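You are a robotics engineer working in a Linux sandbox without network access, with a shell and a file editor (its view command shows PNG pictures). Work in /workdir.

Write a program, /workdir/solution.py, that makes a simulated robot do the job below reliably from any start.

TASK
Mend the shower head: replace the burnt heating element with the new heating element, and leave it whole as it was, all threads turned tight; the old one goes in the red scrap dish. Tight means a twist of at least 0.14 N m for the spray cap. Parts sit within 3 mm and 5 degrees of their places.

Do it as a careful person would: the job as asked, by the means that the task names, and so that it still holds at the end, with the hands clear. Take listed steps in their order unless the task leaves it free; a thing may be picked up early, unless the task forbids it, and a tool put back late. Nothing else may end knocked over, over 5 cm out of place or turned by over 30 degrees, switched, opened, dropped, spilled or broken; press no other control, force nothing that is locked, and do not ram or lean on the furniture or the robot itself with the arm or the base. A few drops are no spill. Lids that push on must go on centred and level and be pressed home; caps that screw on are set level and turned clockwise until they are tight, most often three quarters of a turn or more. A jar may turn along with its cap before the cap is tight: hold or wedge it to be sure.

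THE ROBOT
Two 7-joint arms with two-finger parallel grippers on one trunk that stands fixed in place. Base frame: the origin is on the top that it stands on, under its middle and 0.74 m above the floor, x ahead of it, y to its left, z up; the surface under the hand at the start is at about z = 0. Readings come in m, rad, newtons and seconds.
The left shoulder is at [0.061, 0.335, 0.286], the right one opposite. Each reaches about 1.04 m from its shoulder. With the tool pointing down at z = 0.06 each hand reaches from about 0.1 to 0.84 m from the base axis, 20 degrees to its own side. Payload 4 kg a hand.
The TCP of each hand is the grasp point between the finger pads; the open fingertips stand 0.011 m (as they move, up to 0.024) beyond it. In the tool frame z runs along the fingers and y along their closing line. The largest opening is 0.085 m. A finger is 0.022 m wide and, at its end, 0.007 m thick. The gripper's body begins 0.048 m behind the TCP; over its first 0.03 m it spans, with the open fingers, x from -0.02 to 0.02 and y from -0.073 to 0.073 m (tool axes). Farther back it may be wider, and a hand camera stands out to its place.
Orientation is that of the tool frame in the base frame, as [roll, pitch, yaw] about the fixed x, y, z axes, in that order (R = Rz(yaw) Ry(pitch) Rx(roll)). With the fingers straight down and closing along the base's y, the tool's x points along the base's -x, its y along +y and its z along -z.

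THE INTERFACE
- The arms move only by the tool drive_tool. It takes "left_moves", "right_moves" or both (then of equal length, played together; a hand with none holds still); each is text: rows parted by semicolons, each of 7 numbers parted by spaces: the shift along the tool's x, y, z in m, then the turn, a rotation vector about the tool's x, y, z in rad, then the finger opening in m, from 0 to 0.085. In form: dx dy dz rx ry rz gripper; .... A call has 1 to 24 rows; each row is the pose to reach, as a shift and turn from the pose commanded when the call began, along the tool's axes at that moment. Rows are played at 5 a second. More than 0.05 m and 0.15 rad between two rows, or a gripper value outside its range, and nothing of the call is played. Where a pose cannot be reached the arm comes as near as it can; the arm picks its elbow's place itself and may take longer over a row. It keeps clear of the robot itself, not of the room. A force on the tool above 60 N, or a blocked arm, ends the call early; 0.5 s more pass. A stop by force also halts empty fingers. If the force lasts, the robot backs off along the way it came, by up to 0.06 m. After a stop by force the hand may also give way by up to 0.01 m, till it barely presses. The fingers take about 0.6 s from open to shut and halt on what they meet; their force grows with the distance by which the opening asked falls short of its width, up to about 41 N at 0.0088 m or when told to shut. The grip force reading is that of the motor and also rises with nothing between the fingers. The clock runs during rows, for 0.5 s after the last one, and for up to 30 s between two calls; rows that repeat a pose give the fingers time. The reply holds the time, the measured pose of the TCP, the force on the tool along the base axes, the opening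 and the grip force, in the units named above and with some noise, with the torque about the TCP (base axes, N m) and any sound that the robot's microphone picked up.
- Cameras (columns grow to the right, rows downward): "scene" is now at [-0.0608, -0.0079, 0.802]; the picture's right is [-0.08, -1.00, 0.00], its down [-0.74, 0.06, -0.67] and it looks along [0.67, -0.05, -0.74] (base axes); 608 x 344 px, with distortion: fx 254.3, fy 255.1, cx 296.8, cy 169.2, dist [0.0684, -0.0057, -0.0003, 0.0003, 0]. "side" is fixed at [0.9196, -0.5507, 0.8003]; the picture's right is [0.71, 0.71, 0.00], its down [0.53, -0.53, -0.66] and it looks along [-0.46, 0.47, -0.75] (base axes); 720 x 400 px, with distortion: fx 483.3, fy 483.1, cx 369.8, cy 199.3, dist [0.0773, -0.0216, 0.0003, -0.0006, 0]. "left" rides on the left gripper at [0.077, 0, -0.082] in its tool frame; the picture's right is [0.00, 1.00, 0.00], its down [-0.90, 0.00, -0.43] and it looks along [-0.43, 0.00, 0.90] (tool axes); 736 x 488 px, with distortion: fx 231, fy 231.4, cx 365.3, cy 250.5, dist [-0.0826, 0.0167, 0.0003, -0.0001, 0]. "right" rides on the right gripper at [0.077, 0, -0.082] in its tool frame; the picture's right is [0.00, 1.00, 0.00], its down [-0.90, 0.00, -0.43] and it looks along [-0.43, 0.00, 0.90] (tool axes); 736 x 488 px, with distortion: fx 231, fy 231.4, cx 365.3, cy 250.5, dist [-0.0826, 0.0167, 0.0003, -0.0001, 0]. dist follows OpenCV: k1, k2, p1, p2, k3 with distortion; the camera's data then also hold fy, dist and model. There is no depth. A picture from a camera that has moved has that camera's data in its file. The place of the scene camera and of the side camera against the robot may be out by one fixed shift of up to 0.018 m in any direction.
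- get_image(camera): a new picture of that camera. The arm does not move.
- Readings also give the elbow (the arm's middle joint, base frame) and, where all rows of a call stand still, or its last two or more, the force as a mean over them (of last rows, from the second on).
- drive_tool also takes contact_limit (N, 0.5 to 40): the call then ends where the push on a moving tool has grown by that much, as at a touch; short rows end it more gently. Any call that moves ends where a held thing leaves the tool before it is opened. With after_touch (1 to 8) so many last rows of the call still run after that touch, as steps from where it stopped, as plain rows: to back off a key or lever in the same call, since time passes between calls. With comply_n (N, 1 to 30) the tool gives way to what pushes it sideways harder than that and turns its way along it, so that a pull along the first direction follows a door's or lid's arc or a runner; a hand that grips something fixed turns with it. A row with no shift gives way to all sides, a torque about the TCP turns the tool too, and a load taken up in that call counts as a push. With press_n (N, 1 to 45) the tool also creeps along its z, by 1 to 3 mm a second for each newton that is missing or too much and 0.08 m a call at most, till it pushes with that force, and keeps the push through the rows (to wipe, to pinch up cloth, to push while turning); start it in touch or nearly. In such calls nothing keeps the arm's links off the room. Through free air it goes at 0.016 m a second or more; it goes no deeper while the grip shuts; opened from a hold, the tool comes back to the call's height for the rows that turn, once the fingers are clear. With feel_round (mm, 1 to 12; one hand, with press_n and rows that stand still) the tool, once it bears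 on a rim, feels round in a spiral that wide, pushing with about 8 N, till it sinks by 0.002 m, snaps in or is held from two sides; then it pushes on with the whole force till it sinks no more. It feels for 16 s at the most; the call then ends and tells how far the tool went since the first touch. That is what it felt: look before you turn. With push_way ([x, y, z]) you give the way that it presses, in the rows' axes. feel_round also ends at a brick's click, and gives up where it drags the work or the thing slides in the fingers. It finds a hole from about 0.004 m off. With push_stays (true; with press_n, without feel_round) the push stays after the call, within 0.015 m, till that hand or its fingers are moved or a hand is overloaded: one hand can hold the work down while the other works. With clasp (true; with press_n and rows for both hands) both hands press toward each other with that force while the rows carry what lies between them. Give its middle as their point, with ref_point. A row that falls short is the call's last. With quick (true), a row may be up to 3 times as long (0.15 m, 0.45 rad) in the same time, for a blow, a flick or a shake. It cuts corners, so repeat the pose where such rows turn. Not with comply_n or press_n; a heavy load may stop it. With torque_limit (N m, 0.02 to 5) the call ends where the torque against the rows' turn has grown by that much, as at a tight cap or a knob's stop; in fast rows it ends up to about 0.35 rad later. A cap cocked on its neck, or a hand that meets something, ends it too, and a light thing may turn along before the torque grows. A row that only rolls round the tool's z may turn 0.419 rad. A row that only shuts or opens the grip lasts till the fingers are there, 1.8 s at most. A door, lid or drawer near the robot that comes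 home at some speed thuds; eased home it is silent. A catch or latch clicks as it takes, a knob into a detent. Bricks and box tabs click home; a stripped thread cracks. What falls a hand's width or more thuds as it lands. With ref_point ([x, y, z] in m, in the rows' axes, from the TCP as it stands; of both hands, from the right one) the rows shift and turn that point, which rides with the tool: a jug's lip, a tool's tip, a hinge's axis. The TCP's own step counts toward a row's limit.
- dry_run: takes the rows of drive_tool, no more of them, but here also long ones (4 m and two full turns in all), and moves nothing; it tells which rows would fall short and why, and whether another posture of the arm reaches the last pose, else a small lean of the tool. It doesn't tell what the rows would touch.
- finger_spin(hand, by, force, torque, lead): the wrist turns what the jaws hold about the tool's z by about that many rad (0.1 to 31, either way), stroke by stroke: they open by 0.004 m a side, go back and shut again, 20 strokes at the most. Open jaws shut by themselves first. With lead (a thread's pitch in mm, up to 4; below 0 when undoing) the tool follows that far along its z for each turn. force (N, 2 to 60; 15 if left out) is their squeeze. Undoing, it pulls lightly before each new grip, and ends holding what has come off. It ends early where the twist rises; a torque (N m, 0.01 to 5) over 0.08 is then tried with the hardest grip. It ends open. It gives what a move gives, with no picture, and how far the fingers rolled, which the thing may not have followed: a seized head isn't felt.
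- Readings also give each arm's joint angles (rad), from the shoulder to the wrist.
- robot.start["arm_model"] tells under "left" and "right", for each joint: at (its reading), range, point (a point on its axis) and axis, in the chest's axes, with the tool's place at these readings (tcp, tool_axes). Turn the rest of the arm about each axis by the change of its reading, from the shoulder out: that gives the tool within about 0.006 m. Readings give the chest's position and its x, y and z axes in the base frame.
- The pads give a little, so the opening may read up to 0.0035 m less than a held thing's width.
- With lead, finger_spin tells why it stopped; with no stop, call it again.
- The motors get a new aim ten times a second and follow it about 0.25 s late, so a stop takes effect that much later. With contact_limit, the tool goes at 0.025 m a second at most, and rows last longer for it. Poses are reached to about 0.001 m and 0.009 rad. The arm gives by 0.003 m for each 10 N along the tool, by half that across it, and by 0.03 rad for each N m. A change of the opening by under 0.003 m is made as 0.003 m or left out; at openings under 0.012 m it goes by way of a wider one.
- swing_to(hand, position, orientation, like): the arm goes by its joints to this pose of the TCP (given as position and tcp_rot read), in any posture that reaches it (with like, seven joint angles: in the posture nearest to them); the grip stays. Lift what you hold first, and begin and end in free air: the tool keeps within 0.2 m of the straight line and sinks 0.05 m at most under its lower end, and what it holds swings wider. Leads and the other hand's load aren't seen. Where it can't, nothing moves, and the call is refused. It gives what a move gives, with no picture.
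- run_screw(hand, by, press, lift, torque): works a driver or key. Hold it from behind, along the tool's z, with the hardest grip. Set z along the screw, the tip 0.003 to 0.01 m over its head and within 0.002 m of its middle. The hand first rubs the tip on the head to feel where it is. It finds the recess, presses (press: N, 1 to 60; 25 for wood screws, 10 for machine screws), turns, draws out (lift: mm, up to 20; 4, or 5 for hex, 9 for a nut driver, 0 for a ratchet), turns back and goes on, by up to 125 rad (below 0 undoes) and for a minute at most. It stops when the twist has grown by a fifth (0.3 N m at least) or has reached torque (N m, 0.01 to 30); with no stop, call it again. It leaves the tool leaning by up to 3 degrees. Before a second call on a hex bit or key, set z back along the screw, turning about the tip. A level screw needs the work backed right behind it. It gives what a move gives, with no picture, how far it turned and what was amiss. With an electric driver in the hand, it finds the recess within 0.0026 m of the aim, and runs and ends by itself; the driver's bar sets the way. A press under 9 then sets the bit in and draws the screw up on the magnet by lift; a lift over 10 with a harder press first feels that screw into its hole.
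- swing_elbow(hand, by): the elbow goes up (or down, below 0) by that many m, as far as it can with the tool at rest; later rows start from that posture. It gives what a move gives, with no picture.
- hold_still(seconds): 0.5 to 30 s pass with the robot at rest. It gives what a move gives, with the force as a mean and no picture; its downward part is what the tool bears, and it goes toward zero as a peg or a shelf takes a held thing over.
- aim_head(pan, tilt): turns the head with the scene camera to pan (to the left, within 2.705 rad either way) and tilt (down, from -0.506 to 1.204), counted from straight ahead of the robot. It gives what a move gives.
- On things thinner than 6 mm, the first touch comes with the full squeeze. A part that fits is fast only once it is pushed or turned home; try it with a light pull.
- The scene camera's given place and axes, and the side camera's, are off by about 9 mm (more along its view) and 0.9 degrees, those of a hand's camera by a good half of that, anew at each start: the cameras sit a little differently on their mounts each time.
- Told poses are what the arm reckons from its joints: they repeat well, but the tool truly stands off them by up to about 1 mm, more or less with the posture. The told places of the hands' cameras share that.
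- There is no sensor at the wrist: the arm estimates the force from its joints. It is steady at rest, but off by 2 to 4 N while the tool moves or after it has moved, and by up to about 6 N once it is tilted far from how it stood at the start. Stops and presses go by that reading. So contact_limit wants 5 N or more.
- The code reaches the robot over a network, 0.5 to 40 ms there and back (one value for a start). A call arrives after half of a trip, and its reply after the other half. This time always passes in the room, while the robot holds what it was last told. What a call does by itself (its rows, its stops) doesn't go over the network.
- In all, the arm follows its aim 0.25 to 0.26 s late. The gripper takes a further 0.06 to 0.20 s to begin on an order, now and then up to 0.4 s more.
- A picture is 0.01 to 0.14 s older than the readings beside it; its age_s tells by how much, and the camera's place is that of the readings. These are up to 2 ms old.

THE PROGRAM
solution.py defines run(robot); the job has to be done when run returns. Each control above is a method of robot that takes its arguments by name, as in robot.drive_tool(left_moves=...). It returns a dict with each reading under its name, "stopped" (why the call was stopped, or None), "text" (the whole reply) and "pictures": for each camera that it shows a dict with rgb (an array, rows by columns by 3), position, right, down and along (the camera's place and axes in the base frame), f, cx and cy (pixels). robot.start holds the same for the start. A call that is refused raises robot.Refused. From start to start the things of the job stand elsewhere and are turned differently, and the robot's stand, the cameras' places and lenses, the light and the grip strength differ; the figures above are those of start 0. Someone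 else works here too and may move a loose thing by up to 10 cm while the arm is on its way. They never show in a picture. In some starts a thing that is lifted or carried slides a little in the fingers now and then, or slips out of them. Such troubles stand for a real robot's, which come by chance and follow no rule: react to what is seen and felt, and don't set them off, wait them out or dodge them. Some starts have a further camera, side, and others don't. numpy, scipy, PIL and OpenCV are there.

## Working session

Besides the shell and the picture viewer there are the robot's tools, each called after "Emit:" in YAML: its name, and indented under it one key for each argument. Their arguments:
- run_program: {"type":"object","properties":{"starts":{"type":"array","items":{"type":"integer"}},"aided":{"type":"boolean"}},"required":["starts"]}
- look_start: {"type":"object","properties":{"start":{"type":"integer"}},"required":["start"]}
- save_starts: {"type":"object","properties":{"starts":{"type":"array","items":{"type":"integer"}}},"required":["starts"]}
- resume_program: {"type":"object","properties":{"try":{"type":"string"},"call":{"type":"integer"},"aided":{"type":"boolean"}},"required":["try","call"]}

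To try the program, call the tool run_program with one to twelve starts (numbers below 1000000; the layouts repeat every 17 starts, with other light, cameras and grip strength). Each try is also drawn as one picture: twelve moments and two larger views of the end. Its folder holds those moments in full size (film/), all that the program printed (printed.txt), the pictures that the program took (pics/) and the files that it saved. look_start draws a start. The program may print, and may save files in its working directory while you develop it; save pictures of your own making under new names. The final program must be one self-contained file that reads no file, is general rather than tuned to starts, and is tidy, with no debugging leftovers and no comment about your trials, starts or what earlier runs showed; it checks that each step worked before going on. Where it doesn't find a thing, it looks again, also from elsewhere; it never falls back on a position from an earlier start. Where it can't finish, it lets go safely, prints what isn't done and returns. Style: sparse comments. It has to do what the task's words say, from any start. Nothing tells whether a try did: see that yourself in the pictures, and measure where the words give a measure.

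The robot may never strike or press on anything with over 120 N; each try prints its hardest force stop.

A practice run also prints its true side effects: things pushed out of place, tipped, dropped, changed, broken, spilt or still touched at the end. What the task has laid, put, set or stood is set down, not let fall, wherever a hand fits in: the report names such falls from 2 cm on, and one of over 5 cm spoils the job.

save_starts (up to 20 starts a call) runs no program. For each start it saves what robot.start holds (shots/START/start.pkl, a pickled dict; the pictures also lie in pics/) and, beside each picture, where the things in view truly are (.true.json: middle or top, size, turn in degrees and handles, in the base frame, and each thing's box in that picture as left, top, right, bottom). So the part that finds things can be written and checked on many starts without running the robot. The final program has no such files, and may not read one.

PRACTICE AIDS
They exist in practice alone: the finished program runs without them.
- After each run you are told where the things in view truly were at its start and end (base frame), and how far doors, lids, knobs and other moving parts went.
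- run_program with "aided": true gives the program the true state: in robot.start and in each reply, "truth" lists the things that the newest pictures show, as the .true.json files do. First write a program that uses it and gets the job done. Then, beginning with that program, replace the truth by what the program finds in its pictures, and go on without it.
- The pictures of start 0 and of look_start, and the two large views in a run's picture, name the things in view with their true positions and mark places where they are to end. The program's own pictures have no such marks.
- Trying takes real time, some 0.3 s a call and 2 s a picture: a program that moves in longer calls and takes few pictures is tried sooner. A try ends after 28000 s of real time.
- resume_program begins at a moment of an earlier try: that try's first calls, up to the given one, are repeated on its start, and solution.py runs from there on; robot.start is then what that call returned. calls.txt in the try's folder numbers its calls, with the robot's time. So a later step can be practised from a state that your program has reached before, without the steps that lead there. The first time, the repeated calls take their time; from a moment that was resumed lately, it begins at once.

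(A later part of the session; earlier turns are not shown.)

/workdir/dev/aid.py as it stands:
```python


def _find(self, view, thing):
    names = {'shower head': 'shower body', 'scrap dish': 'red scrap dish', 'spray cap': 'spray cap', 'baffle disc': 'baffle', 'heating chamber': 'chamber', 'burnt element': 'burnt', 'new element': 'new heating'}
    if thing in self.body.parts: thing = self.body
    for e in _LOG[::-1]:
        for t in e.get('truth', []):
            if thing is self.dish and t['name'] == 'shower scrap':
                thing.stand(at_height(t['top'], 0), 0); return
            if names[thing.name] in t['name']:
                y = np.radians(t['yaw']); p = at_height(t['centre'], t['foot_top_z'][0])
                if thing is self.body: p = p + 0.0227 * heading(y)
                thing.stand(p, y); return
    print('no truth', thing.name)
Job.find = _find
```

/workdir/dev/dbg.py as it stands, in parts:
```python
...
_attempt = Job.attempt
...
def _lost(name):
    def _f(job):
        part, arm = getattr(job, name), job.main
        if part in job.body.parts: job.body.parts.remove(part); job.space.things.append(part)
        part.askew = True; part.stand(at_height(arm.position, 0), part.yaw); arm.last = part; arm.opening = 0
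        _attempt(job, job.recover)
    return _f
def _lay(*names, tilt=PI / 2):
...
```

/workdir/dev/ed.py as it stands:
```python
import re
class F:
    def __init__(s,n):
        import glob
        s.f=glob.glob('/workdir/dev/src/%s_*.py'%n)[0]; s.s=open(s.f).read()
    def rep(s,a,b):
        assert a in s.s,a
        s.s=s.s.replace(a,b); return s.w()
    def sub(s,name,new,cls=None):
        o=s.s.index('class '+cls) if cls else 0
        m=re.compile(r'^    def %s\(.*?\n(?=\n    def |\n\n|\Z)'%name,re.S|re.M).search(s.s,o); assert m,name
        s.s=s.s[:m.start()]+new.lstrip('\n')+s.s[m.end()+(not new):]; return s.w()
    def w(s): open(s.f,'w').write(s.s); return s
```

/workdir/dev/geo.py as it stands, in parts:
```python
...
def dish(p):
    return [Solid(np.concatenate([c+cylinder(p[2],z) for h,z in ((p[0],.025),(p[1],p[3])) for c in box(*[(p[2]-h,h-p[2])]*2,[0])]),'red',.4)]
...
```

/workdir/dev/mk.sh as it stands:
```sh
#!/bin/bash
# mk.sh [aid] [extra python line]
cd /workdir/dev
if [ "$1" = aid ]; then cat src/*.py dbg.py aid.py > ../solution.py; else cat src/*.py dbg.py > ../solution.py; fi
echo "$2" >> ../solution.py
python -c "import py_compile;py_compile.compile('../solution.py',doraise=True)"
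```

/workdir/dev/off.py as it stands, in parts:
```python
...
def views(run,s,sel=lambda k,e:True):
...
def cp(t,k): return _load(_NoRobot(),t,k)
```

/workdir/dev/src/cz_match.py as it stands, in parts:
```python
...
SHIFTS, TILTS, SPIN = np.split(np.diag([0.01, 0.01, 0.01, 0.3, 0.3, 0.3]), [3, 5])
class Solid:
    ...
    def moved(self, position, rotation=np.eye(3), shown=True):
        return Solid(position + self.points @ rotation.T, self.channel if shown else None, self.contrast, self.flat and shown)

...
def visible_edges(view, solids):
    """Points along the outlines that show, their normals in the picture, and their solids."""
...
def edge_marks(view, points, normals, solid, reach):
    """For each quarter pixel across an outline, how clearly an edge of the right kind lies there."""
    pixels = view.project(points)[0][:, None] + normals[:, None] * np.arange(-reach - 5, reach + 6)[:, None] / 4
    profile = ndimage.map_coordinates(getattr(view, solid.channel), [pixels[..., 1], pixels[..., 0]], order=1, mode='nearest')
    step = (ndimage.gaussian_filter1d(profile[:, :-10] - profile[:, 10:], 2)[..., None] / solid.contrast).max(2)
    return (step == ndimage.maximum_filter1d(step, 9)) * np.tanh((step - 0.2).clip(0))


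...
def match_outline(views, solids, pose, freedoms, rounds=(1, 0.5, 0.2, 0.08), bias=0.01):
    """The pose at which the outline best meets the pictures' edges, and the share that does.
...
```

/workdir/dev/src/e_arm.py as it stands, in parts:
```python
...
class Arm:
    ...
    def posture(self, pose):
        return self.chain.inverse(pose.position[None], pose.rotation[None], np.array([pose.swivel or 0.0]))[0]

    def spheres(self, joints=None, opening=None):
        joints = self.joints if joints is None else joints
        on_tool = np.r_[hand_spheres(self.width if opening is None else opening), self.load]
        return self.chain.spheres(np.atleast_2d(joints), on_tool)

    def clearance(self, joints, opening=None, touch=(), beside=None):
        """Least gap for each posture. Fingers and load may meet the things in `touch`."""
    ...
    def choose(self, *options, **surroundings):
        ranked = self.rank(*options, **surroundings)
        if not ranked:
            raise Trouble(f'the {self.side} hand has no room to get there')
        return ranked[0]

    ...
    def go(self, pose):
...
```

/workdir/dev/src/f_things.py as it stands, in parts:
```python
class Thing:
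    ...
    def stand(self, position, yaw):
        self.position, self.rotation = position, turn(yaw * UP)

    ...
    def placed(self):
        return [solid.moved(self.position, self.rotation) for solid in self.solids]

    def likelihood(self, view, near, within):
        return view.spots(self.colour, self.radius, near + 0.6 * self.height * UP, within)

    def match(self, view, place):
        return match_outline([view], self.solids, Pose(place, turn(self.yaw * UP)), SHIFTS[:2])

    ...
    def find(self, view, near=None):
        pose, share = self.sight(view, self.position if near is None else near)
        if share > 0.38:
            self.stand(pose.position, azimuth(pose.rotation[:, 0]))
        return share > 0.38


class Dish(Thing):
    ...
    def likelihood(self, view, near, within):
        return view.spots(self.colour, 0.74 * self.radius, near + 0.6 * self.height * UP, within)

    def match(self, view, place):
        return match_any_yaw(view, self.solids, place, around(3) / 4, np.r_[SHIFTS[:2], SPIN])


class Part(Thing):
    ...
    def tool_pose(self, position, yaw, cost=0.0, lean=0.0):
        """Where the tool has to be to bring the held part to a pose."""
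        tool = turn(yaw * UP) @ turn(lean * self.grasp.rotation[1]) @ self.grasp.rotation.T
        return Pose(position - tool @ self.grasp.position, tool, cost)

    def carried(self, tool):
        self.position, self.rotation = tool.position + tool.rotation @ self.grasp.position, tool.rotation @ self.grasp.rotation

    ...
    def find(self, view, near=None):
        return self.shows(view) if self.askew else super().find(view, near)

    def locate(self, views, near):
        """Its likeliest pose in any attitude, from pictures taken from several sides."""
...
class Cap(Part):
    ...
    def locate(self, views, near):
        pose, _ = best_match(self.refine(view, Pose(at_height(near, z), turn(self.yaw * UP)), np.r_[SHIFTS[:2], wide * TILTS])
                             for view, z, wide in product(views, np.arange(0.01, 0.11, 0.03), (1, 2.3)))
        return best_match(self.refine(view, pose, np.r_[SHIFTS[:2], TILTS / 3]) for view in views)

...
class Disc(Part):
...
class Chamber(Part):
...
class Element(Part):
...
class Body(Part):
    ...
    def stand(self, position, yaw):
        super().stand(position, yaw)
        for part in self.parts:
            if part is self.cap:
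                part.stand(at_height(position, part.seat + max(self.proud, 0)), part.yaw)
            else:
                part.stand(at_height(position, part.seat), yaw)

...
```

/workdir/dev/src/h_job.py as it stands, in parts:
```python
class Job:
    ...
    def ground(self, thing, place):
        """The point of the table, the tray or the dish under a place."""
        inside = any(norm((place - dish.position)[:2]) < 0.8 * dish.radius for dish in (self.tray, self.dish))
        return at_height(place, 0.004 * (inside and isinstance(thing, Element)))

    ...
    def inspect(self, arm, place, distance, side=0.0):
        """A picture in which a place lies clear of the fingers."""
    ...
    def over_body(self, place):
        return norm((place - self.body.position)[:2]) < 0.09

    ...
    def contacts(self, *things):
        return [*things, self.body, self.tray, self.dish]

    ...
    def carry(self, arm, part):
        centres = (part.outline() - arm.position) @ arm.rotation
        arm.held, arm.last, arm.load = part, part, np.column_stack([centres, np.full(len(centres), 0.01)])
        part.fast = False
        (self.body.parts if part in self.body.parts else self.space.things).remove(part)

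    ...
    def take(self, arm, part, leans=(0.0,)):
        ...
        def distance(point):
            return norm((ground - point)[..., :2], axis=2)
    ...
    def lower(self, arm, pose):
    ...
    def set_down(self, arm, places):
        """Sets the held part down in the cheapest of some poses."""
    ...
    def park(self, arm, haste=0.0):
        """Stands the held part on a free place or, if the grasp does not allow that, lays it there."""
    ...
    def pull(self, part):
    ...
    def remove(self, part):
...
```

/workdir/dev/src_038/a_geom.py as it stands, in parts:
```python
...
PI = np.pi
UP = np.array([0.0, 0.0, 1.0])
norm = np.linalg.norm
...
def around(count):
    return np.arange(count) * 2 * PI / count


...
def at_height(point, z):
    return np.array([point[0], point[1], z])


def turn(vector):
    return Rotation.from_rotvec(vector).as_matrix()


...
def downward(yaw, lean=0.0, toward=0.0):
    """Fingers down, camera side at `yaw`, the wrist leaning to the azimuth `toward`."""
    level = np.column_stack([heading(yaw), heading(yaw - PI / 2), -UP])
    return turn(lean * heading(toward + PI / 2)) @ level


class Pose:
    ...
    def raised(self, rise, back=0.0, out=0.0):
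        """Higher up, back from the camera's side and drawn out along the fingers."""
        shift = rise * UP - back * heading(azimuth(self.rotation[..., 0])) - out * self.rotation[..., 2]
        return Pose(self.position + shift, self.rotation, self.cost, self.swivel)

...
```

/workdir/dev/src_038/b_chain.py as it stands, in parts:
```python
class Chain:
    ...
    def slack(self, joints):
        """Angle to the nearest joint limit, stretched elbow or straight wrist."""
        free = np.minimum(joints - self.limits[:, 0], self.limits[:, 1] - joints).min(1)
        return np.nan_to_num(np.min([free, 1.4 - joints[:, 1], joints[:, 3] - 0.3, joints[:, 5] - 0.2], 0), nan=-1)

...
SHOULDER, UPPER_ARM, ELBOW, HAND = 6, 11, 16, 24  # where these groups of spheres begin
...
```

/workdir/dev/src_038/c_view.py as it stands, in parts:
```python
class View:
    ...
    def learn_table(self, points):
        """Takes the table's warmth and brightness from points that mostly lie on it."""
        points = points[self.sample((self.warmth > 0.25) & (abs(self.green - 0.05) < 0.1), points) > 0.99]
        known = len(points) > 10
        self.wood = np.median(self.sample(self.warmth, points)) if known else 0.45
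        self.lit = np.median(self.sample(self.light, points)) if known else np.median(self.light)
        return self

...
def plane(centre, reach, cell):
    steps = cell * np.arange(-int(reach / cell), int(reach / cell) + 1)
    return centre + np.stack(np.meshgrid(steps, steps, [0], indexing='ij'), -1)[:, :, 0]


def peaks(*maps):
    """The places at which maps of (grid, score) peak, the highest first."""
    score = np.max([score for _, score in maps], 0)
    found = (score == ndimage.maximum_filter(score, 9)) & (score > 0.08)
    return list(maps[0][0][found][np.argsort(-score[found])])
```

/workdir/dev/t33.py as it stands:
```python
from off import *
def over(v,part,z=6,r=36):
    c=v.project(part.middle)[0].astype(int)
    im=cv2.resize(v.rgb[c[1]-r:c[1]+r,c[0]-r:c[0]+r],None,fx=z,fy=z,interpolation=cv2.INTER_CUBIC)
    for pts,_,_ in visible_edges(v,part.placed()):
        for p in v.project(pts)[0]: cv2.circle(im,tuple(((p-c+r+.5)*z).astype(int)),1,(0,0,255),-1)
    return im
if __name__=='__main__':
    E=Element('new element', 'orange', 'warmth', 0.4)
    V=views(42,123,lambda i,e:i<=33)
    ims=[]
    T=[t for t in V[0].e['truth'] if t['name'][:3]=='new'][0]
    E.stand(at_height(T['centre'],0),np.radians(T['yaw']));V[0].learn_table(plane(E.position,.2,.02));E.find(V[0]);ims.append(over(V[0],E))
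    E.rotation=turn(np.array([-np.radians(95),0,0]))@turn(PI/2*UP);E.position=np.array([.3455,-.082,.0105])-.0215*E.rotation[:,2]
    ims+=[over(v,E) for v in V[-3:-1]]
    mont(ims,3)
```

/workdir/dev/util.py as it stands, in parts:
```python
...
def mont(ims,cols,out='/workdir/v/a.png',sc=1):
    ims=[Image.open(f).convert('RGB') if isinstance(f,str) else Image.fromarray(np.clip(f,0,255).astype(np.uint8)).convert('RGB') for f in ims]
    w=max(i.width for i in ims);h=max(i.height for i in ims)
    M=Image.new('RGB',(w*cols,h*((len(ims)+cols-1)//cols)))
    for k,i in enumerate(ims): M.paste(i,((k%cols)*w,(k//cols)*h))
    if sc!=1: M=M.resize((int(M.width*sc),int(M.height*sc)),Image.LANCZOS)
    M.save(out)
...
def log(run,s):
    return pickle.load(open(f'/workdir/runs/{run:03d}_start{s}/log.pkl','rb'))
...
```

View /workdir/v/a.png

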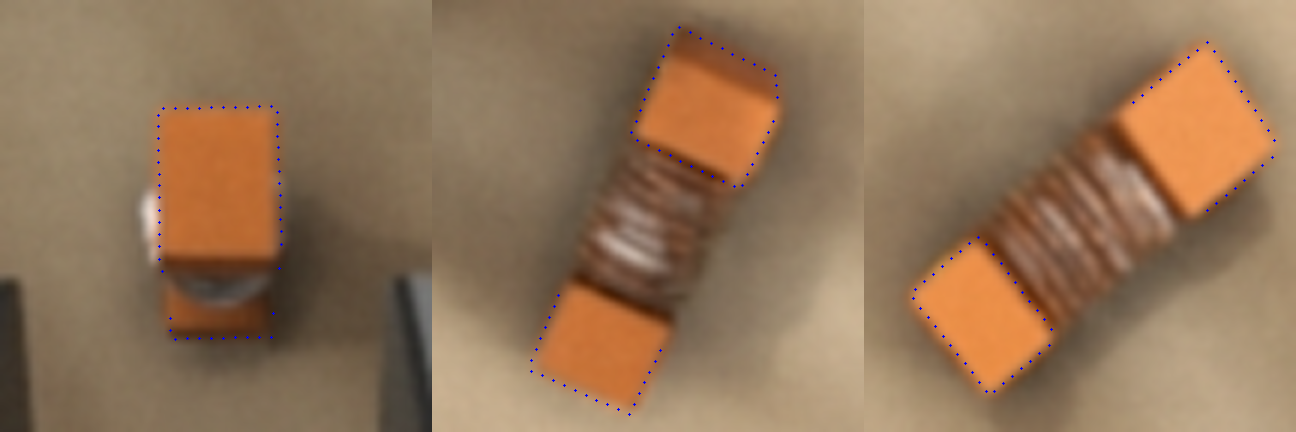

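```bash
cd /workdir/dev && cat > t34.py <<'E'
from t33 import *
E=Element('new element', 'orange', 'warmth', 0.4)
V=views(42,123,lambda i,e:i<=33)[-3:]
E.rotation=turn(np.array([-np.radians(95),0,0]))@turn(PI/2*UP);m=np.array([.3455,-.082,.0105])
solids=[s.moved(-E.height/2*UP) for s in E.solids]
F6=np.r_[SHIFTS,TILTS,SPIN]
for R in ((.01,),(.12,.08,.05),(0.5, 0.35, 0.25, 0.18, 0.12, 0.08, 0.05)):
    p,sh=match_outline(V,solids,Pose(m,E.rotation),F6,R,.001);print(p.position,p.rotation[:,2],sh)
p,sh=match_outline(V,solids,Pose(m,E.rotation),F6,(.5,),.001);print(p.position,p.rotation[:,2],sh)
for v in V: v.learn_table(plane(at_height(v.position,0),.2,.02))
p,_=E.locate(V,m);E.position,E.rotation=p.position,p.rotation
mont([over(v,E) for v in V],3)
E
python t34.py
```

```text
[ 0.3454 -0.0821  0.0105] [ 0.      0.9959 -0.0901] 0.30149937
[ 0.3451 -0.0823  0.0106] [ 0.0038  0.9892 -0.1467] 0.3898104
[ 0.3452 -0.0828  0.011 ] [-0.0051  0.9838 -0.1792] 0.40236682
[ 0.3455 -0.082   0.0105] [ 0.      0.9962 -0.0872] 0.5140388337834392
  locate 0 new element [ 0.3454 -0.1011  0.0006] [-0.0109  0.9495  0.3135] 0.42
```

```bash
cd /workdir/dev && cat > t34.py <<'E'
from t33 import *
E=Element('new element', 'orange', 'warmth', 0.4)
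V=views(42,123,lambda i,e:i<=33)[-3:]
E.rotation=turn(np.array([-np.radians(95),0,0]))@turn(PI/2*UP);m=np.array([.3452,-.0823,.0105]);E.position=m-E.rotation[:,2]*E.height/2
for v in V:
  print(v.position,v.e['mounts'][1])
  for ch in ('warmth','red'):
    for pts,n,s in visible_edges(v,E.placed()):
        s.channel=ch
        M=edge_marks(v,pts,n,s,14);print(ch,(M.argmax(1)-14),M.max(1).mean().round(2))
mont([over(v,E) for v in V],3)
E
python t34.py
```

```text
[ 0.3546 -0.1144  0.1877] [ 0.0032  0.0001  0.0028 -0.0028 -0.0036  0.0059]
warmth [  3   4   5   4   3   3 -10  -3   4   6   8   6   4   4   4   4   4   3   5   5   4   3   4   3   1  -1  -1   0   0   1   1   2   2   2   2   0  -6  -2   0] 0.58
warmth [ 1  1  0  0  0 -1 -4 -3 -3 -3 -3 -3 -2 -2 -2 -4 -3 -1  1  1  1  1  2] 0.67
red [  4   5   5   4   3   4   1 -14 -14  14  14  14   7   5   5   5   4   4   5   5   4   3   3   3   2   0  -1   1   1   2   3   3   3   3   3   2  -1   0   1] 0.21
red [ 2  2  2  1  1  0 -3 -2 -2 -2 -2 -1 -1 -1 -2 -3 -1  1  2  2  2  3  3] 0.29
[ 0.3368 -0.0856  0.1881] [ 0.0032  0.0001  0.0028 -0.0028 -0.0036  0.0059]
warmth [ 6  7  7  7  7  6  4  3  5  5  6  6  6  6  6  6  5  4  1  2  3  4  4  4  4  3  8  8  7  7  8  8  9 10 10 10] 0.61
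warmth [0 2 3 5 6 6 6 5 5 5 5 5 5 3 3 2 1 2 2 3 3 4 3 3 2 2 2] 0.55
red [  6   7   8   8   7   7   6   4   6   6   7   7   7   7   7   7   7   5   2   3   3   2   3   4   4   4   8   9   8   9   9   9  10  11  11 -14] 0.18
red [1 2 4 5 6 6 6 6 6 6 6 6 5 5 4 3 2 2 3 3 4 4 4 4 3 3 2] 0.2
[ 0.3628 -0.0879  0.1881] [ 0.0032  0.0001  0.0028 -0.0028 -0.0036  0.0059]
warmth [ 5  8  9  9  9  8  8  8  8  8  6  6  7  7  7  7  6  3  2  3  3  3  3  3  5  5  4  2 -1 -1 -1 -1 -1 -1 -1 -1] 0.55
warmth [ 7  7  7  6  6  5  5  4  1  0  0  0  0  0  0  0  0  0 -3 -7 -5 -5 -5 -3 -2 -1 -1  0] 0.56
red [  7   9  10  10  10   9   9   9   9   9   8   7   7   7   8   8   6   3 -14 -14 -14   4   4   5   6   6 -14 -14   0   2   1   1   0  -1   0   0] 0.15
red [ 8  8  8  7  7  7  6  5  2  0  1  1  1  1  1  1  1  0 -3 -6 -4 -4 -4 -2  0  0  1  1] 0.2
```

View /workdir/v/a.png

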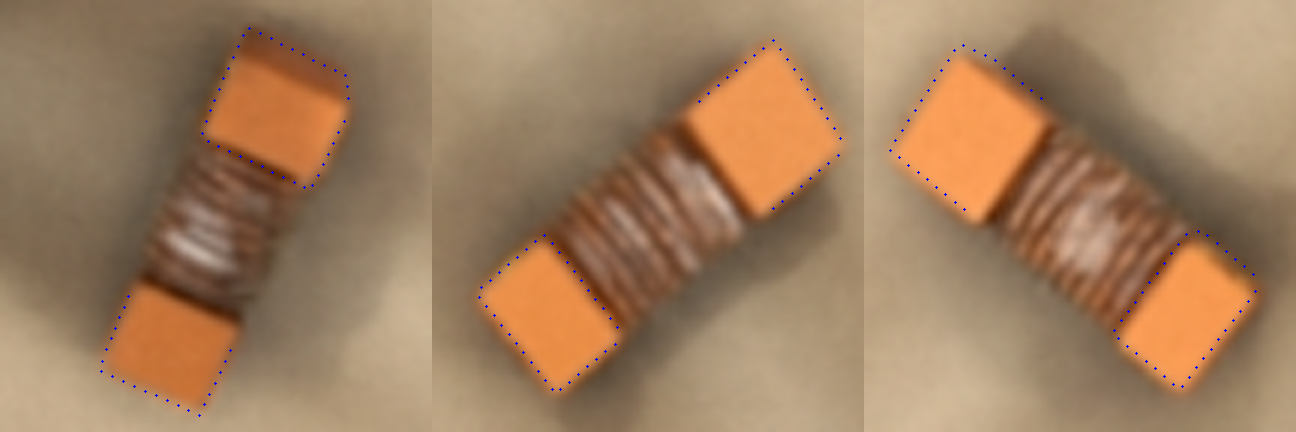

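```bash
cd /workdir/dev && cat > shares.py <<'E'
import pickle,glob,sys,numpy as np,collections
D=collections.defaultdict(list)
for f in sorted(glob.glob('/workdir/runs/*/notes.pkl')):
    r=int(f.split('/')[3][:3])
    if int(sys.argv[1])<=r<=int(sys.argv[2]):
        for n in pickle.load(open(f,'rb')):
            if n[1]=='sight': D[n[2]].append((round(float(n[5]),2),f.split('/')[3][9:]+':'+str(n[0])))
for k,v in D.items():
    v.sort();print(k,len(v),'median',v[len(v)//2][0],' '.join(f'{a}@{b}' for a,b in v[:9]))
E
python shares.py 33 38
python - <<'E'
from ed import F
h=F('h')
h.rep("def inspect(self, arm, place, distance, side=0.0):","def inspect(self, arm, place, distance, side=0.0, aside=0.0):")
h.rep("[0.06, 0, distance + more]","[0.06, aside, distance + more]")
h.rep('''        views = [self.inspect(arm, at_height(place, 0.07 if self.over_body(place) else 0.01), 0.1, side + angle) for angle in (-1.8, 1.8, 0)]
''','''        place = at_height(place, 0.07 if self.over_body(place) else 0.01)
        views = [self.inspect(arm, place, 0.06, side + angle, aside) for angle, aside in ((1.6, 0.09), (0, 0.09), (0, -0.09))]
''')
E
```

```text
spray cap 793 median 1.98 0.0@117:352 0.0@117:356 0.0@117:358 0.0@117:363 0.0@117:367 0.0@117:369 0.0@117:374 0.0@117:378 0.0@117:380
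shower head 1744 median 0.69 0.12@129:380 0.12@129:380 0.13@129:324 0.13@129:324 0.13@129:344 0.13@129:344 0.14@129:296 0.14@129:296 0.14@129:316
new element 102 median 0.57 0.42@125:70 0.46@106:70 0.46@110:231 0.46@110:235 0.46@110:343 0.47@106:304 0.47@106:331 0.47@110:262 0.47@110:289
scrap dish 33 median 0.53 0.44@119:220 0.45@106:217 0.47@120:178 0.49@106:218 0.49@109:183 0.49@110:223 0.49@111:228 0.49@131:235 0.5@124:194
heating chamber 45 median 0.6 0.49@102:323 0.51@130:267 0.52@106:257 0.52@110:258 0.53@113:257 0.53@131:277 0.54@102:298 0.54@117:273 0.54@122:235
baffle disc 30 median 0.61 0.54@110:302 0.54@111:303 0.55@112:238 0.56@131:325 0.57@127:321 0.58@107:411 0.58@117:309 0.59@113:284 0.59@118:262
```

```bash
cd /workdir/dev && cat > t35.py <<'E'
from off import *
import collections
D=collections.defaultdict(list)
for run,s in [(38,125),(38,124),(38,131),(36,119),(38,130),(38,127),(33,110),(33,106)]:
    try: N=[n for n in pickle.load(open(f'/workdir/runs/{run:03d}_start{s}/notes.pkl','rb')) if n[1]=='sight']
    except Exception: continue
    T={t.name:t for t in (Element('new element', 'orange', 'warmth', 0.4),Dish('scrap dish', 'red', 0.09, 0.025, 0.4),Chamber(),Disc())}
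    N=[n for n in N if n[2] in T]
    V={v.k:v for v in views(run,s,lambda k,e:k in [n[0] for n in N])}
    for n in N:
        v=V[n[0]];t=T[n[2]];v.learn_table(plane(at_height(v.position,0),.2,.02))
        pl=[at_height(p,0) for p in peaks(t.likelihood(v,n[3],.3))[:6]]
        r=[(round(float(sh),2),s,n[0]) for p,sh in (t.match(v,p) for p in pl) if norm((p.position-n[3])[:2])>.006]
        D[n[2]]+=r
for k,v in D.items(): print(k,len(v),sorted(v)[::-1][:6])
E
python t35.py; ./mk.sh x "_RESUME=('038_start123',9);_STAGE=_lay('new','chamber');_STOP=9;Job.TRIES=2"; sed -i 's/        for _ in range(5):\n            try:/XX/' src/h_job.py; python - <<'E'
from ed import F
h=F('h')
h.rep("        for _ in range(5):\n            try:","        for _ in range(self.TRIES):\n            try:")
h.rep("    LEANS = (0.0,","    TRIES = 6\n    LEANS = (0.0,")
E
./mk.sh x "_RESUME=('038_start123',9);_STAGE=_lay('new','chamber');_STOP=9;Job.TRIES=2"; sed -i "s/_attempt(job, job.recover)$/_attempt(job, job.recover)/" dbg.py
```

```text
new element 1 [(0.09, 124, 203)]
scrap dish 0 []
heating chamber 0 []
baffle disc 30 [(0.39, 119, 286), (0.37, 125, 308), (0.31, 119, 286), (0.25, 131, 325), (0.22, 119, 286), (0.21, 131, 325)]
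```

Emit:
resume_program:
  try: "038_start123"
  call: 234
  aided: true

```text
start 123: the program ran to its end; ended at 617 s after 107 calls; force stops 0; side effects: none; picture: runs/043_start123/film.png
truly, at the start (base frame, m): shower body middle [0.611, -0.252, 0.033], turned -39.0 degrees; new heating element middle [0.872, -0.235, 0.026], turned 29.0 degrees; spray cap middle [0.629, -0.266, 0.084], turned -39.0 degrees; shower scrap top [0.428, -0.21, 0.004], turned 8.0 degrees; red scrap dish middle [0.428, -0.21, 0.013], turned 8.0 degrees; shower leaflet middle [0.672, 0.142, 0.133], turned -8.0 degrees
truly, at the end (base frame, m): shower body middle [0.533, -0.297, 0.033], turned 35.0 degrees; baffle disc middle [0.554, -0.043, 0.008], turned 50.0 degrees; new heating element middle [0.34, -0.1, 0.022], turned -34.0 degrees; heating chamber middle [0.438, -0.03, 0.029], turned -70.0 degrees; spray cap middle [0.689, -0.149, 0.028], turned -108.0 degrees; burnt heating element middle [0.428, -0.211, 0.026], turned 23.0 degrees; shower scrap top [0.428, -0.21, 0.004], turned 8.0 degrees; red scrap dish middle [0.428, -0.21, 0.013], turned 8.0 degrees; shower leaflet middle [0.672, 0.142, 0.133], turned -8.0 degrees
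laid 21 [ 0.3448 -0.1047  0.    ] [0. 0. 1.]
  locate 33 new element [ 0.3451 -0.1022  0.0143] [-0.0116  0.9934 -0.1139] 0.4
recovered 55 [ 0.3446 -0.105   0.    ] False
laid 75 [ 0.4349 -0.0298  0.    ] [0. 0. 1.]
  locate 88 heating chamber [ 0.4407 -0.0234  0.0213] [-0.7074  0.7046  0.0563] 0.45
recovered 107 [ 0.4352 -0.0304  0.    ] False
cpu 14
```

```bash
cd /workdir/dev && python - <<'E'
from ed import F
f=F('f')
f.rep('''    """A thing on the table; `position` is the middle of its foot."""

''','''    """A thing on the table; `position` is the middle of its foot."""

    LEAST = 0.3  # the share of it that has to show

''')
f.rep("share > 0.38","share > self.LEAST")
f.rep("class Disc(Part):\n","class Disc(Part):\n    LEAST = 0.44\n\n")
f.rep("    FACE, DOUBT = 0.038, 0\n","    FACE, LEAST, DOUBT = 0.038, 0.38, 0\n")
f.rep("    PITCH, THREAD, DOUBT = 0.003, 3 * PI, 0\n","    PITCH, THREAD, LEAST, DOUBT = 0.003, 3 * PI, 0.38, 0\n")
h=F('h')
h.rep("        if share < 0.38:\n","        if share < 0.32:\n")
E
cat >> dbg.py <<'E'

def _old(job):
    job.pull(job.old); job.park(job.main); _lay('old')(job); job.remove(job.old)
    arm, part = job.main, job.disc
    for place in (job.dish.position + job.dish.rotation @ [0.055, 0, 0.025], job.body.position + job.body.rotation @ [0, 0.03, 0.065]):
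        job.take(arm, part)
        job.set_down(arm, [(place, a, 0) for a in around(12)]) if False else None
        pose = arm.choose([part.tool_pose(place, a) for a in around(12)], touch=job.contacts(part))
        arm.go(pose.raised(0.04)); job.lower(arm, pose)
        part.askew = True
        _attempt(job, job.recover); print('recovered', len(_LOG), part.position, part.askew)
def _body(job):
    job.body.askew = True; job.main.last = job.body; job.body.stand(job.body.position + [0.03, 0.02, 0], job.body.yaw + 0.5)
    _attempt(job, job.recover); print('recovered', len(_LOG), job.body.position, job.body.yaw, job.body.askew)
E
./mk.sh x "_RESUME=('038_start123',8);_STAGE=_old;_STOP=8;Job.TRIES=1"
```

```text
(no output)
```

Emit:
resume_program:
  try: "038_start123"
  call: 192
  aided: true

```text
start 123: the program ran to its end; ended at 553 s after 125 calls; force stops 0; side effects: shower disc is still touched; picture: runs/044_start123/film.png
truly, at the start (base frame, m): shower body middle [0.611, -0.252, 0.033], turned -39.0 degrees; new heating element middle [0.872, -0.235, 0.026], turned 29.0 degrees; spray cap middle [0.629, -0.266, 0.084], turned -39.0 degrees; shower scrap top [0.428, -0.21, 0.004], turned 8.0 degrees; red scrap dish middle [0.428, -0.21, 0.013], turned 8.0 degrees; shower leaflet middle [0.672, 0.142, 0.133], turned -8.0 degrees
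truly, at the end (base frame, m): shower body middle [0.539, -0.299, 0.033], turned 48.0 degrees; baffle disc middle [0.553, -0.043, 0.044], turned 50.0 degrees; new heating element middle [0.555, -0.15, 0.022], turned -31.0 degrees; heating chamber middle [0.435, -0.074, 0.029], turned 51.0 degrees; spray cap middle [0.689, -0.149, 0.028], turned -108.0 degrees; burnt heating element middle [0.427, -0.207, 0.026], turned -90.0 degrees; shower scrap top [0.428, -0.21, 0.004], turned 8.0 degrees; shower leaflet middle [0.672, 0.142, 0.133], turned -8.0 degrees; red scrap dish middle [0.428, -0.21, 0.013], turned 8.0 degrees; small green tray middle [0.872, -0.235, 0.006], turned 29.0 degrees
laid 59 [ 0.345  -0.1052  0.    ] [0. 0. 1.]
  locate 71 burnt element [ 0.3444 -0.1045  0.0136] [-0.3548  0.9307 -0.0893] 0.52
REFUSED swing_to swing_to was refused (it found no way there; nothing moved)
recovered 93 [ 0.3448 -0.1054  0.    ] False
  T@124 choose
FAIL Trouble('the right hand has no room to get there') 
cpu 28
```

```bash
cd /workdir/dev && cat > t36.py <<'E'
from off import *
J=cp('038_start123',9);A=J.main;part=J.disc
S,L=log(44,123);J.rig.reading.update(L[-1])
part.grasp=Pose(np.array([0,0,.0295]),downward(0).T);part.carried(A);J.carry(A,part)
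place=J.dish.position + J.dish.rotation @ [0.055, 0, 0.025];print(place,A.load[::4])
g=[part.tool_pose(place,a) for a in around(12)]
j=np.array([A.posture(p) for p in g]);print(A.chain.slack(j).round(2),A.clearance(j,touch=J.contacts(part)).round(3))
c,r=A.spheres(j[6]);print((J.space.distance(c,())-r)[0,ELBOW:].round(3));print((J.space.distance(c,J.contacts(part))-r)[0,ELBOW:].round(3))
E
python t36.py
```

```text
[ 0.4827 -0.2019  0.025 ] [[-0.0294  0.0171  0.0224  0.01  ]
 [ 0.0294 -0.0171  0.0224  0.01  ]
 [-0.0294  0.0171  0.0205  0.01  ]
 [ 0.0294 -0.0171  0.0205  0.01  ]]
[0.43 0.43 0.43 0.43 0.43 0.43 0.2  0.15 0.43 0.43 0.43 0.43] [ 0.002 -0.002 -0.002  0.002 -0.002 -0.002  0.003 -0.002 -0.002  0.003 -0.002 -0.002]
[ 0.199  0.207  0.214  0.238  0.272  0.296  0.258  0.264  0.211  0.172  0.133  0.095  0.059  0.087  0.085  0.086  0.092  0.113  0.033  0.065  0.018  0.039  0.022  0.022  0.004  0.004  0.021  0.01
 -0.003 -0.003 -0.003 -0.003  0.008  0.015  0.022  0.01  -0.001 -0.001 -0.001 -0.001  0.008  0.015]
[0.199 0.207 0.214 0.238 0.272 0.296 0.278 0.277 0.227 0.188 0.149 0.11  0.072 0.087 0.085 0.086 0.092 0.113 0.059 0.065 0.037 0.043 0.031 0.035 0.03  0.034 0.032 0.043 0.029 0.004 0.003 0.028 0.051
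 0.049 0.032 0.043 0.029 0.004 0.003 0.028 0.051 0.049]
```

```bash
cd /workdir/dev && sed -i 's/^    job.pull(job.old); job.park.*$//; s/\[0.055, 0, 0.025\]/[-0.06, 0, 0.025]/' dbg.py && ./mk.sh x "_RESUME=('038_start123',11);_STAGE=_old;_STOP=11;Job.TRIES=2" && sed -i 's/\[0, 0.03, 0.065\]/[0, 0.03, 0.09]/' ../solution.py
```

```text
(no output)
```

Emit:
resume_program:
  try: "038_start123"
  call: 310
  aided: true

```text
start 123: the program ran to its end; ended at 604 s after 49 calls; force stops 0; side effects: none; picture: runs/045_start123/film.png
truly, at the start (base frame, m): shower body middle [0.611, -0.252, 0.033], turned -39.0 degrees; new heating element middle [0.872, -0.235, 0.026], turned 29.0 degrees; spray cap middle [0.629, -0.266, 0.084], turned -39.0 degrees; shower scrap top [0.428, -0.21, 0.004], turned 8.0 degrees; red scrap dish middle [0.428, -0.21, 0.013], turned 8.0 degrees; shower leaflet middle [0.672, 0.142, 0.133], turned -8.0 degrees
truly, at the end (base frame, m): shower body middle [0.524, -0.311, 0.033], turned 17.0 degrees; baffle disc middle [0.348, -0.222, 0.021], turned 76.0 degrees; new heating element middle [0.534, -0.279, 0.049], turned 29.0 degrees; heating chamber middle [0.554, -0.331, 0.069], turned -61.0 degrees; spray cap middle [0.689, -0.149, 0.028], turned -108.0 degrees; burnt heating element middle [0.428, -0.211, 0.026], turned 23.0 degrees; shower scrap top [0.428, -0.21, 0.004], turned 8.0 degrees; red scrap dish middle [0.428, -0.21, 0.013], turned 8.0 degrees
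  locate 32 baffle disc [ 0.3504 -0.2216  0.0148] [-0.312  -0.0471  0.9489] 0.61
  T@33 recover/take/approach/choose
Trouble: the right hand has no room to get there.
  locate 47 baffle disc [ 0.3505 -0.2213  0.0148] [-0.3283 -0.0429  0.9436] 0.6
  T@48 recover/take/approach/choose
Trouble: the right hand has no room to get there.
recovered 48 [ 0.3505 -0.2213  0.0148] True
  T@49 take/approach/choose
FAIL Trouble('the right hand has no room to get there') choose:735
cpu 9
```

```bash
cd /workdir/dev && python - <<'E'
from ed import F
h=F('h')
h.rep("if arm.last.snaps else [0])","if arm.last.snaps else (0, 0.2, -0.2))")
E
./mk.sh x "_RESUME=('038_start123',7);_STAGE=_old;_STOP=7;Job.TRIES=2" && sed -i 's/\[0, 0.03, 0.065\]/[0, 0.03, 0.09]/' ../solution.py
```

```text
(no output)
```

Emit:
resume_program:
  try: "038_start123"
  call: 146
  aided: true

```text
start 123: the program ran to its end; ended at 951 s after 240 calls; force stops 0; side effects: none; picture: runs/046_start123/film.png
truly, at the start (base frame, m): shower body middle [0.611, -0.252, 0.033], turned -39.0 degrees; new heating element middle [0.872, -0.235, 0.026], turned 29.0 degrees; spray cap middle [0.629, -0.266, 0.084], turned -39.0 degrees; shower scrap top [0.428, -0.21, 0.004], turned 8.0 degrees; red scrap dish middle [0.428, -0.21, 0.013], turned 8.0 degrees; shower leaflet middle [0.672, 0.142, 0.133], turned -8.0 degrees
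truly, at the end (base frame, m): shower body middle [0.541, -0.298, 0.033], turned 51.0 degrees; baffle disc middle [0.516, -0.207, 0.038], turned 30.0 degrees; new heating element middle [0.555, -0.15, 0.022], turned -31.0 degrees; heating chamber middle [0.556, -0.28, 0.065], turned 51.0 degrees; spray cap middle [0.689, -0.149, 0.028], turned -108.0 degrees; shower scrap top [0.428, -0.209, 0.004], turned 8.0 degrees; red scrap dish middle [0.428, -0.209, 0.013], turned 8.0 degrees; small green tray middle [0.872, -0.235, 0.006], turned 29.0 degrees; shower leaflet middle [0.672, 0.142, 0.133], turned -8.0 degrees
  locate 31 baffle disc [ 0.3594 -0.2103  0.0165] [-0.3819 -0.0627  0.9221] 0.64
recovered 51 [ 0.3603 -0.0899  0.    ] False
  locate 75 baffle disc [ 0.5678 -0.2936  0.0539] [0.0292 0.0172 0.9994] 0.23
  locate 81 baffle disc [ 0.3974 -0.2061  0.0228] [ 0.9184  0.0527 -0.3921] 0.21
  locate 87 baffle disc [ 0.5584 -0.2718 -0.0206] [0.1378 0.1182 0.9834] 0.26
  locate 95 baffle disc [ 0.5366 -0.2774  0.0614] [-0.1344  0.0211  0.9907] 0.25
  locate 103 baffle disc [ 0.5683 -0.2637  0.0476] [-0.0094 -0.1636  0.9865] 0.22
  locate 111 baffle disc [ 0.446  -0.2085  0.0322] [-0.7359 -0.0985 -0.6699] 0.29
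  locate 117 baffle disc [ 0.54   -0.292   0.0703] [-0.2668 -0.1975  0.9433] 0.31
  locate 125 baffle disc [ 0.5526 -0.2697  0.0734] [0.0244 0.098  0.9949] 0.28
  locate 133 baffle disc [ 0.5641 -0.2974  0.0603] [-0.0154 -0.2471  0.9689] 0.23
  locate 139 baffle disc [ 0.4305 -0.2105  0.0055] [ 0.1179 -0.0988  0.9881] 0.21
  locate 145 baffle disc [ 0.5738 -0.2704  0.0699] [0.3336 0.1698 0.9273] 0.31
  locate 151 baffle disc [ 0.5535 -0.2981  0.0706] [-0.026  -0.3296  0.9437] 0.31
  T@151 recover/search
Trouble: the baffle disc is not in sight.
  locate 163 baffle disc [ 0.5669 -0.295   0.0538] [-0.0121 -0.0363  0.9993] 0.23
  locate 169 baffle disc [ 0.43   -0.2113  0.0062] [ 0.1342 -0.0696  0.9885] 0.21
  locate 177 baffle disc [ 0.5367 -0.2776  0.0604] [-0.1304 -0.0295  0.991 ] 0.25
  locate 184 baffle disc [ 0.5583 -0.2718 -0.0223] [0.0635 0.0713 0.9954] 0.26
  locate 192 baffle disc [ 0.5684 -0.2643  0.0478] [ 0.0183 -0.1803  0.9834] 0.22
  locate 200 baffle disc [ 0.3992 -0.2167  0.0248] [ 0.857   0.1099 -0.5035] 0.29
  locate 206 baffle disc [ 0.5396 -0.2917  0.0699] [-0.2659 -0.2046  0.942 ] 0.3
  locate 214 baffle disc [ 0.553  -0.268   0.0731] [0.0075 0.1452 0.9894] 0.28
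  locate 222 baffle disc [ 0.5684 -0.2943  0.0514] [0.0142 0.0453 0.9989] 0.21
  locate 228 baffle disc [ 0.4309 -0.2106  0.0058] [ 0.1229 -0.1119  0.9861] 0.22
  locate 234 baffle disc [ 0.5531 -0.2981  0.0702] [-0.0265 -0.3254  0.9452] 0.3
  locate 240 baffle disc [ 0.5738 -0.2698  0.0697] [0.339  0.1746 0.9244] 0.31
  T@240 recover/search
Trouble: the baffle disc is not in sight.
recovered 240 [ 0.5396 -0.257   0.    ] True
cpu 96
```

```bash
cd /workdir/dev && python - <<'E'
from ed import F
h=F('h')
h.rep("        if share < 0.32:\n","        if share < part.LEAST:\n")
E
./mk.sh x "_RESUME=('038_start123',4);_STAGE=_body;_STOP=4;Job.TRIES=2"
```

```text
(no output)
```

Emit:
resume_program:
  try: "038_start123"
  call: 66
  aided: true

```text
start 123: the program ran to its end; ended at 140 s after 10 calls; force stops 0; side effects: none; picture: runs/047_start123/film.png
truly, at the start (base frame, m): shower body middle [0.611, -0.252, 0.033], turned -39.0 degrees; new heating element middle [0.872, -0.235, 0.026], turned 29.0 degrees; spray cap middle [0.629, -0.266, 0.084], turned -39.0 degrees; shower scrap top [0.428, -0.21, 0.004], turned 8.0 degrees; red scrap dish middle [0.428, -0.21, 0.013], turned 8.0 degrees; shower leaflet middle [0.672, 0.142, 0.133], turned -8.0 degrees
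truly, at the end (base frame, m): shower body middle [0.535, -0.294, 0.033], turned 21.0 degrees; new heating element middle [0.872, -0.235, 0.026], turned 29.0 degrees; spray cap middle [0.556, -0.285, 0.084], turned 21.0 degrees; shower scrap top [0.428, -0.21, 0.004], turned 8.0 degrees; red scrap dish middle [0.428, -0.21, 0.013], turned 8.0 degrees; small green tray middle [0.872, -0.235, 0.006], turned 29.0 degrees
  locate 10 spray cap [ 0.5554 -0.2845  0.0561] [ 0.0018 -0.0038  1.    ] 2.02
recovered 10 [ 0.5553 -0.2843  0.    ] 0.8805336041013955 False
cpu 1
```

```bash
cd /workdir/dev && python - <<'E'
from ed import F
h=F('h')
h.rep('''            part.stand(self.ground(part, pose.position), part.yaw)
        return True
''','''            part.stand(self.ground(part, pose.position), part.yaw)
            part.find(views[-1])
        return True
''')
E
./mk.sh x ""; rm -rf src_048; cp -r src src_048; df -h /workdir | tail -1
```

```text
/dev/vda        252G  8.5G   73G  11% /
```

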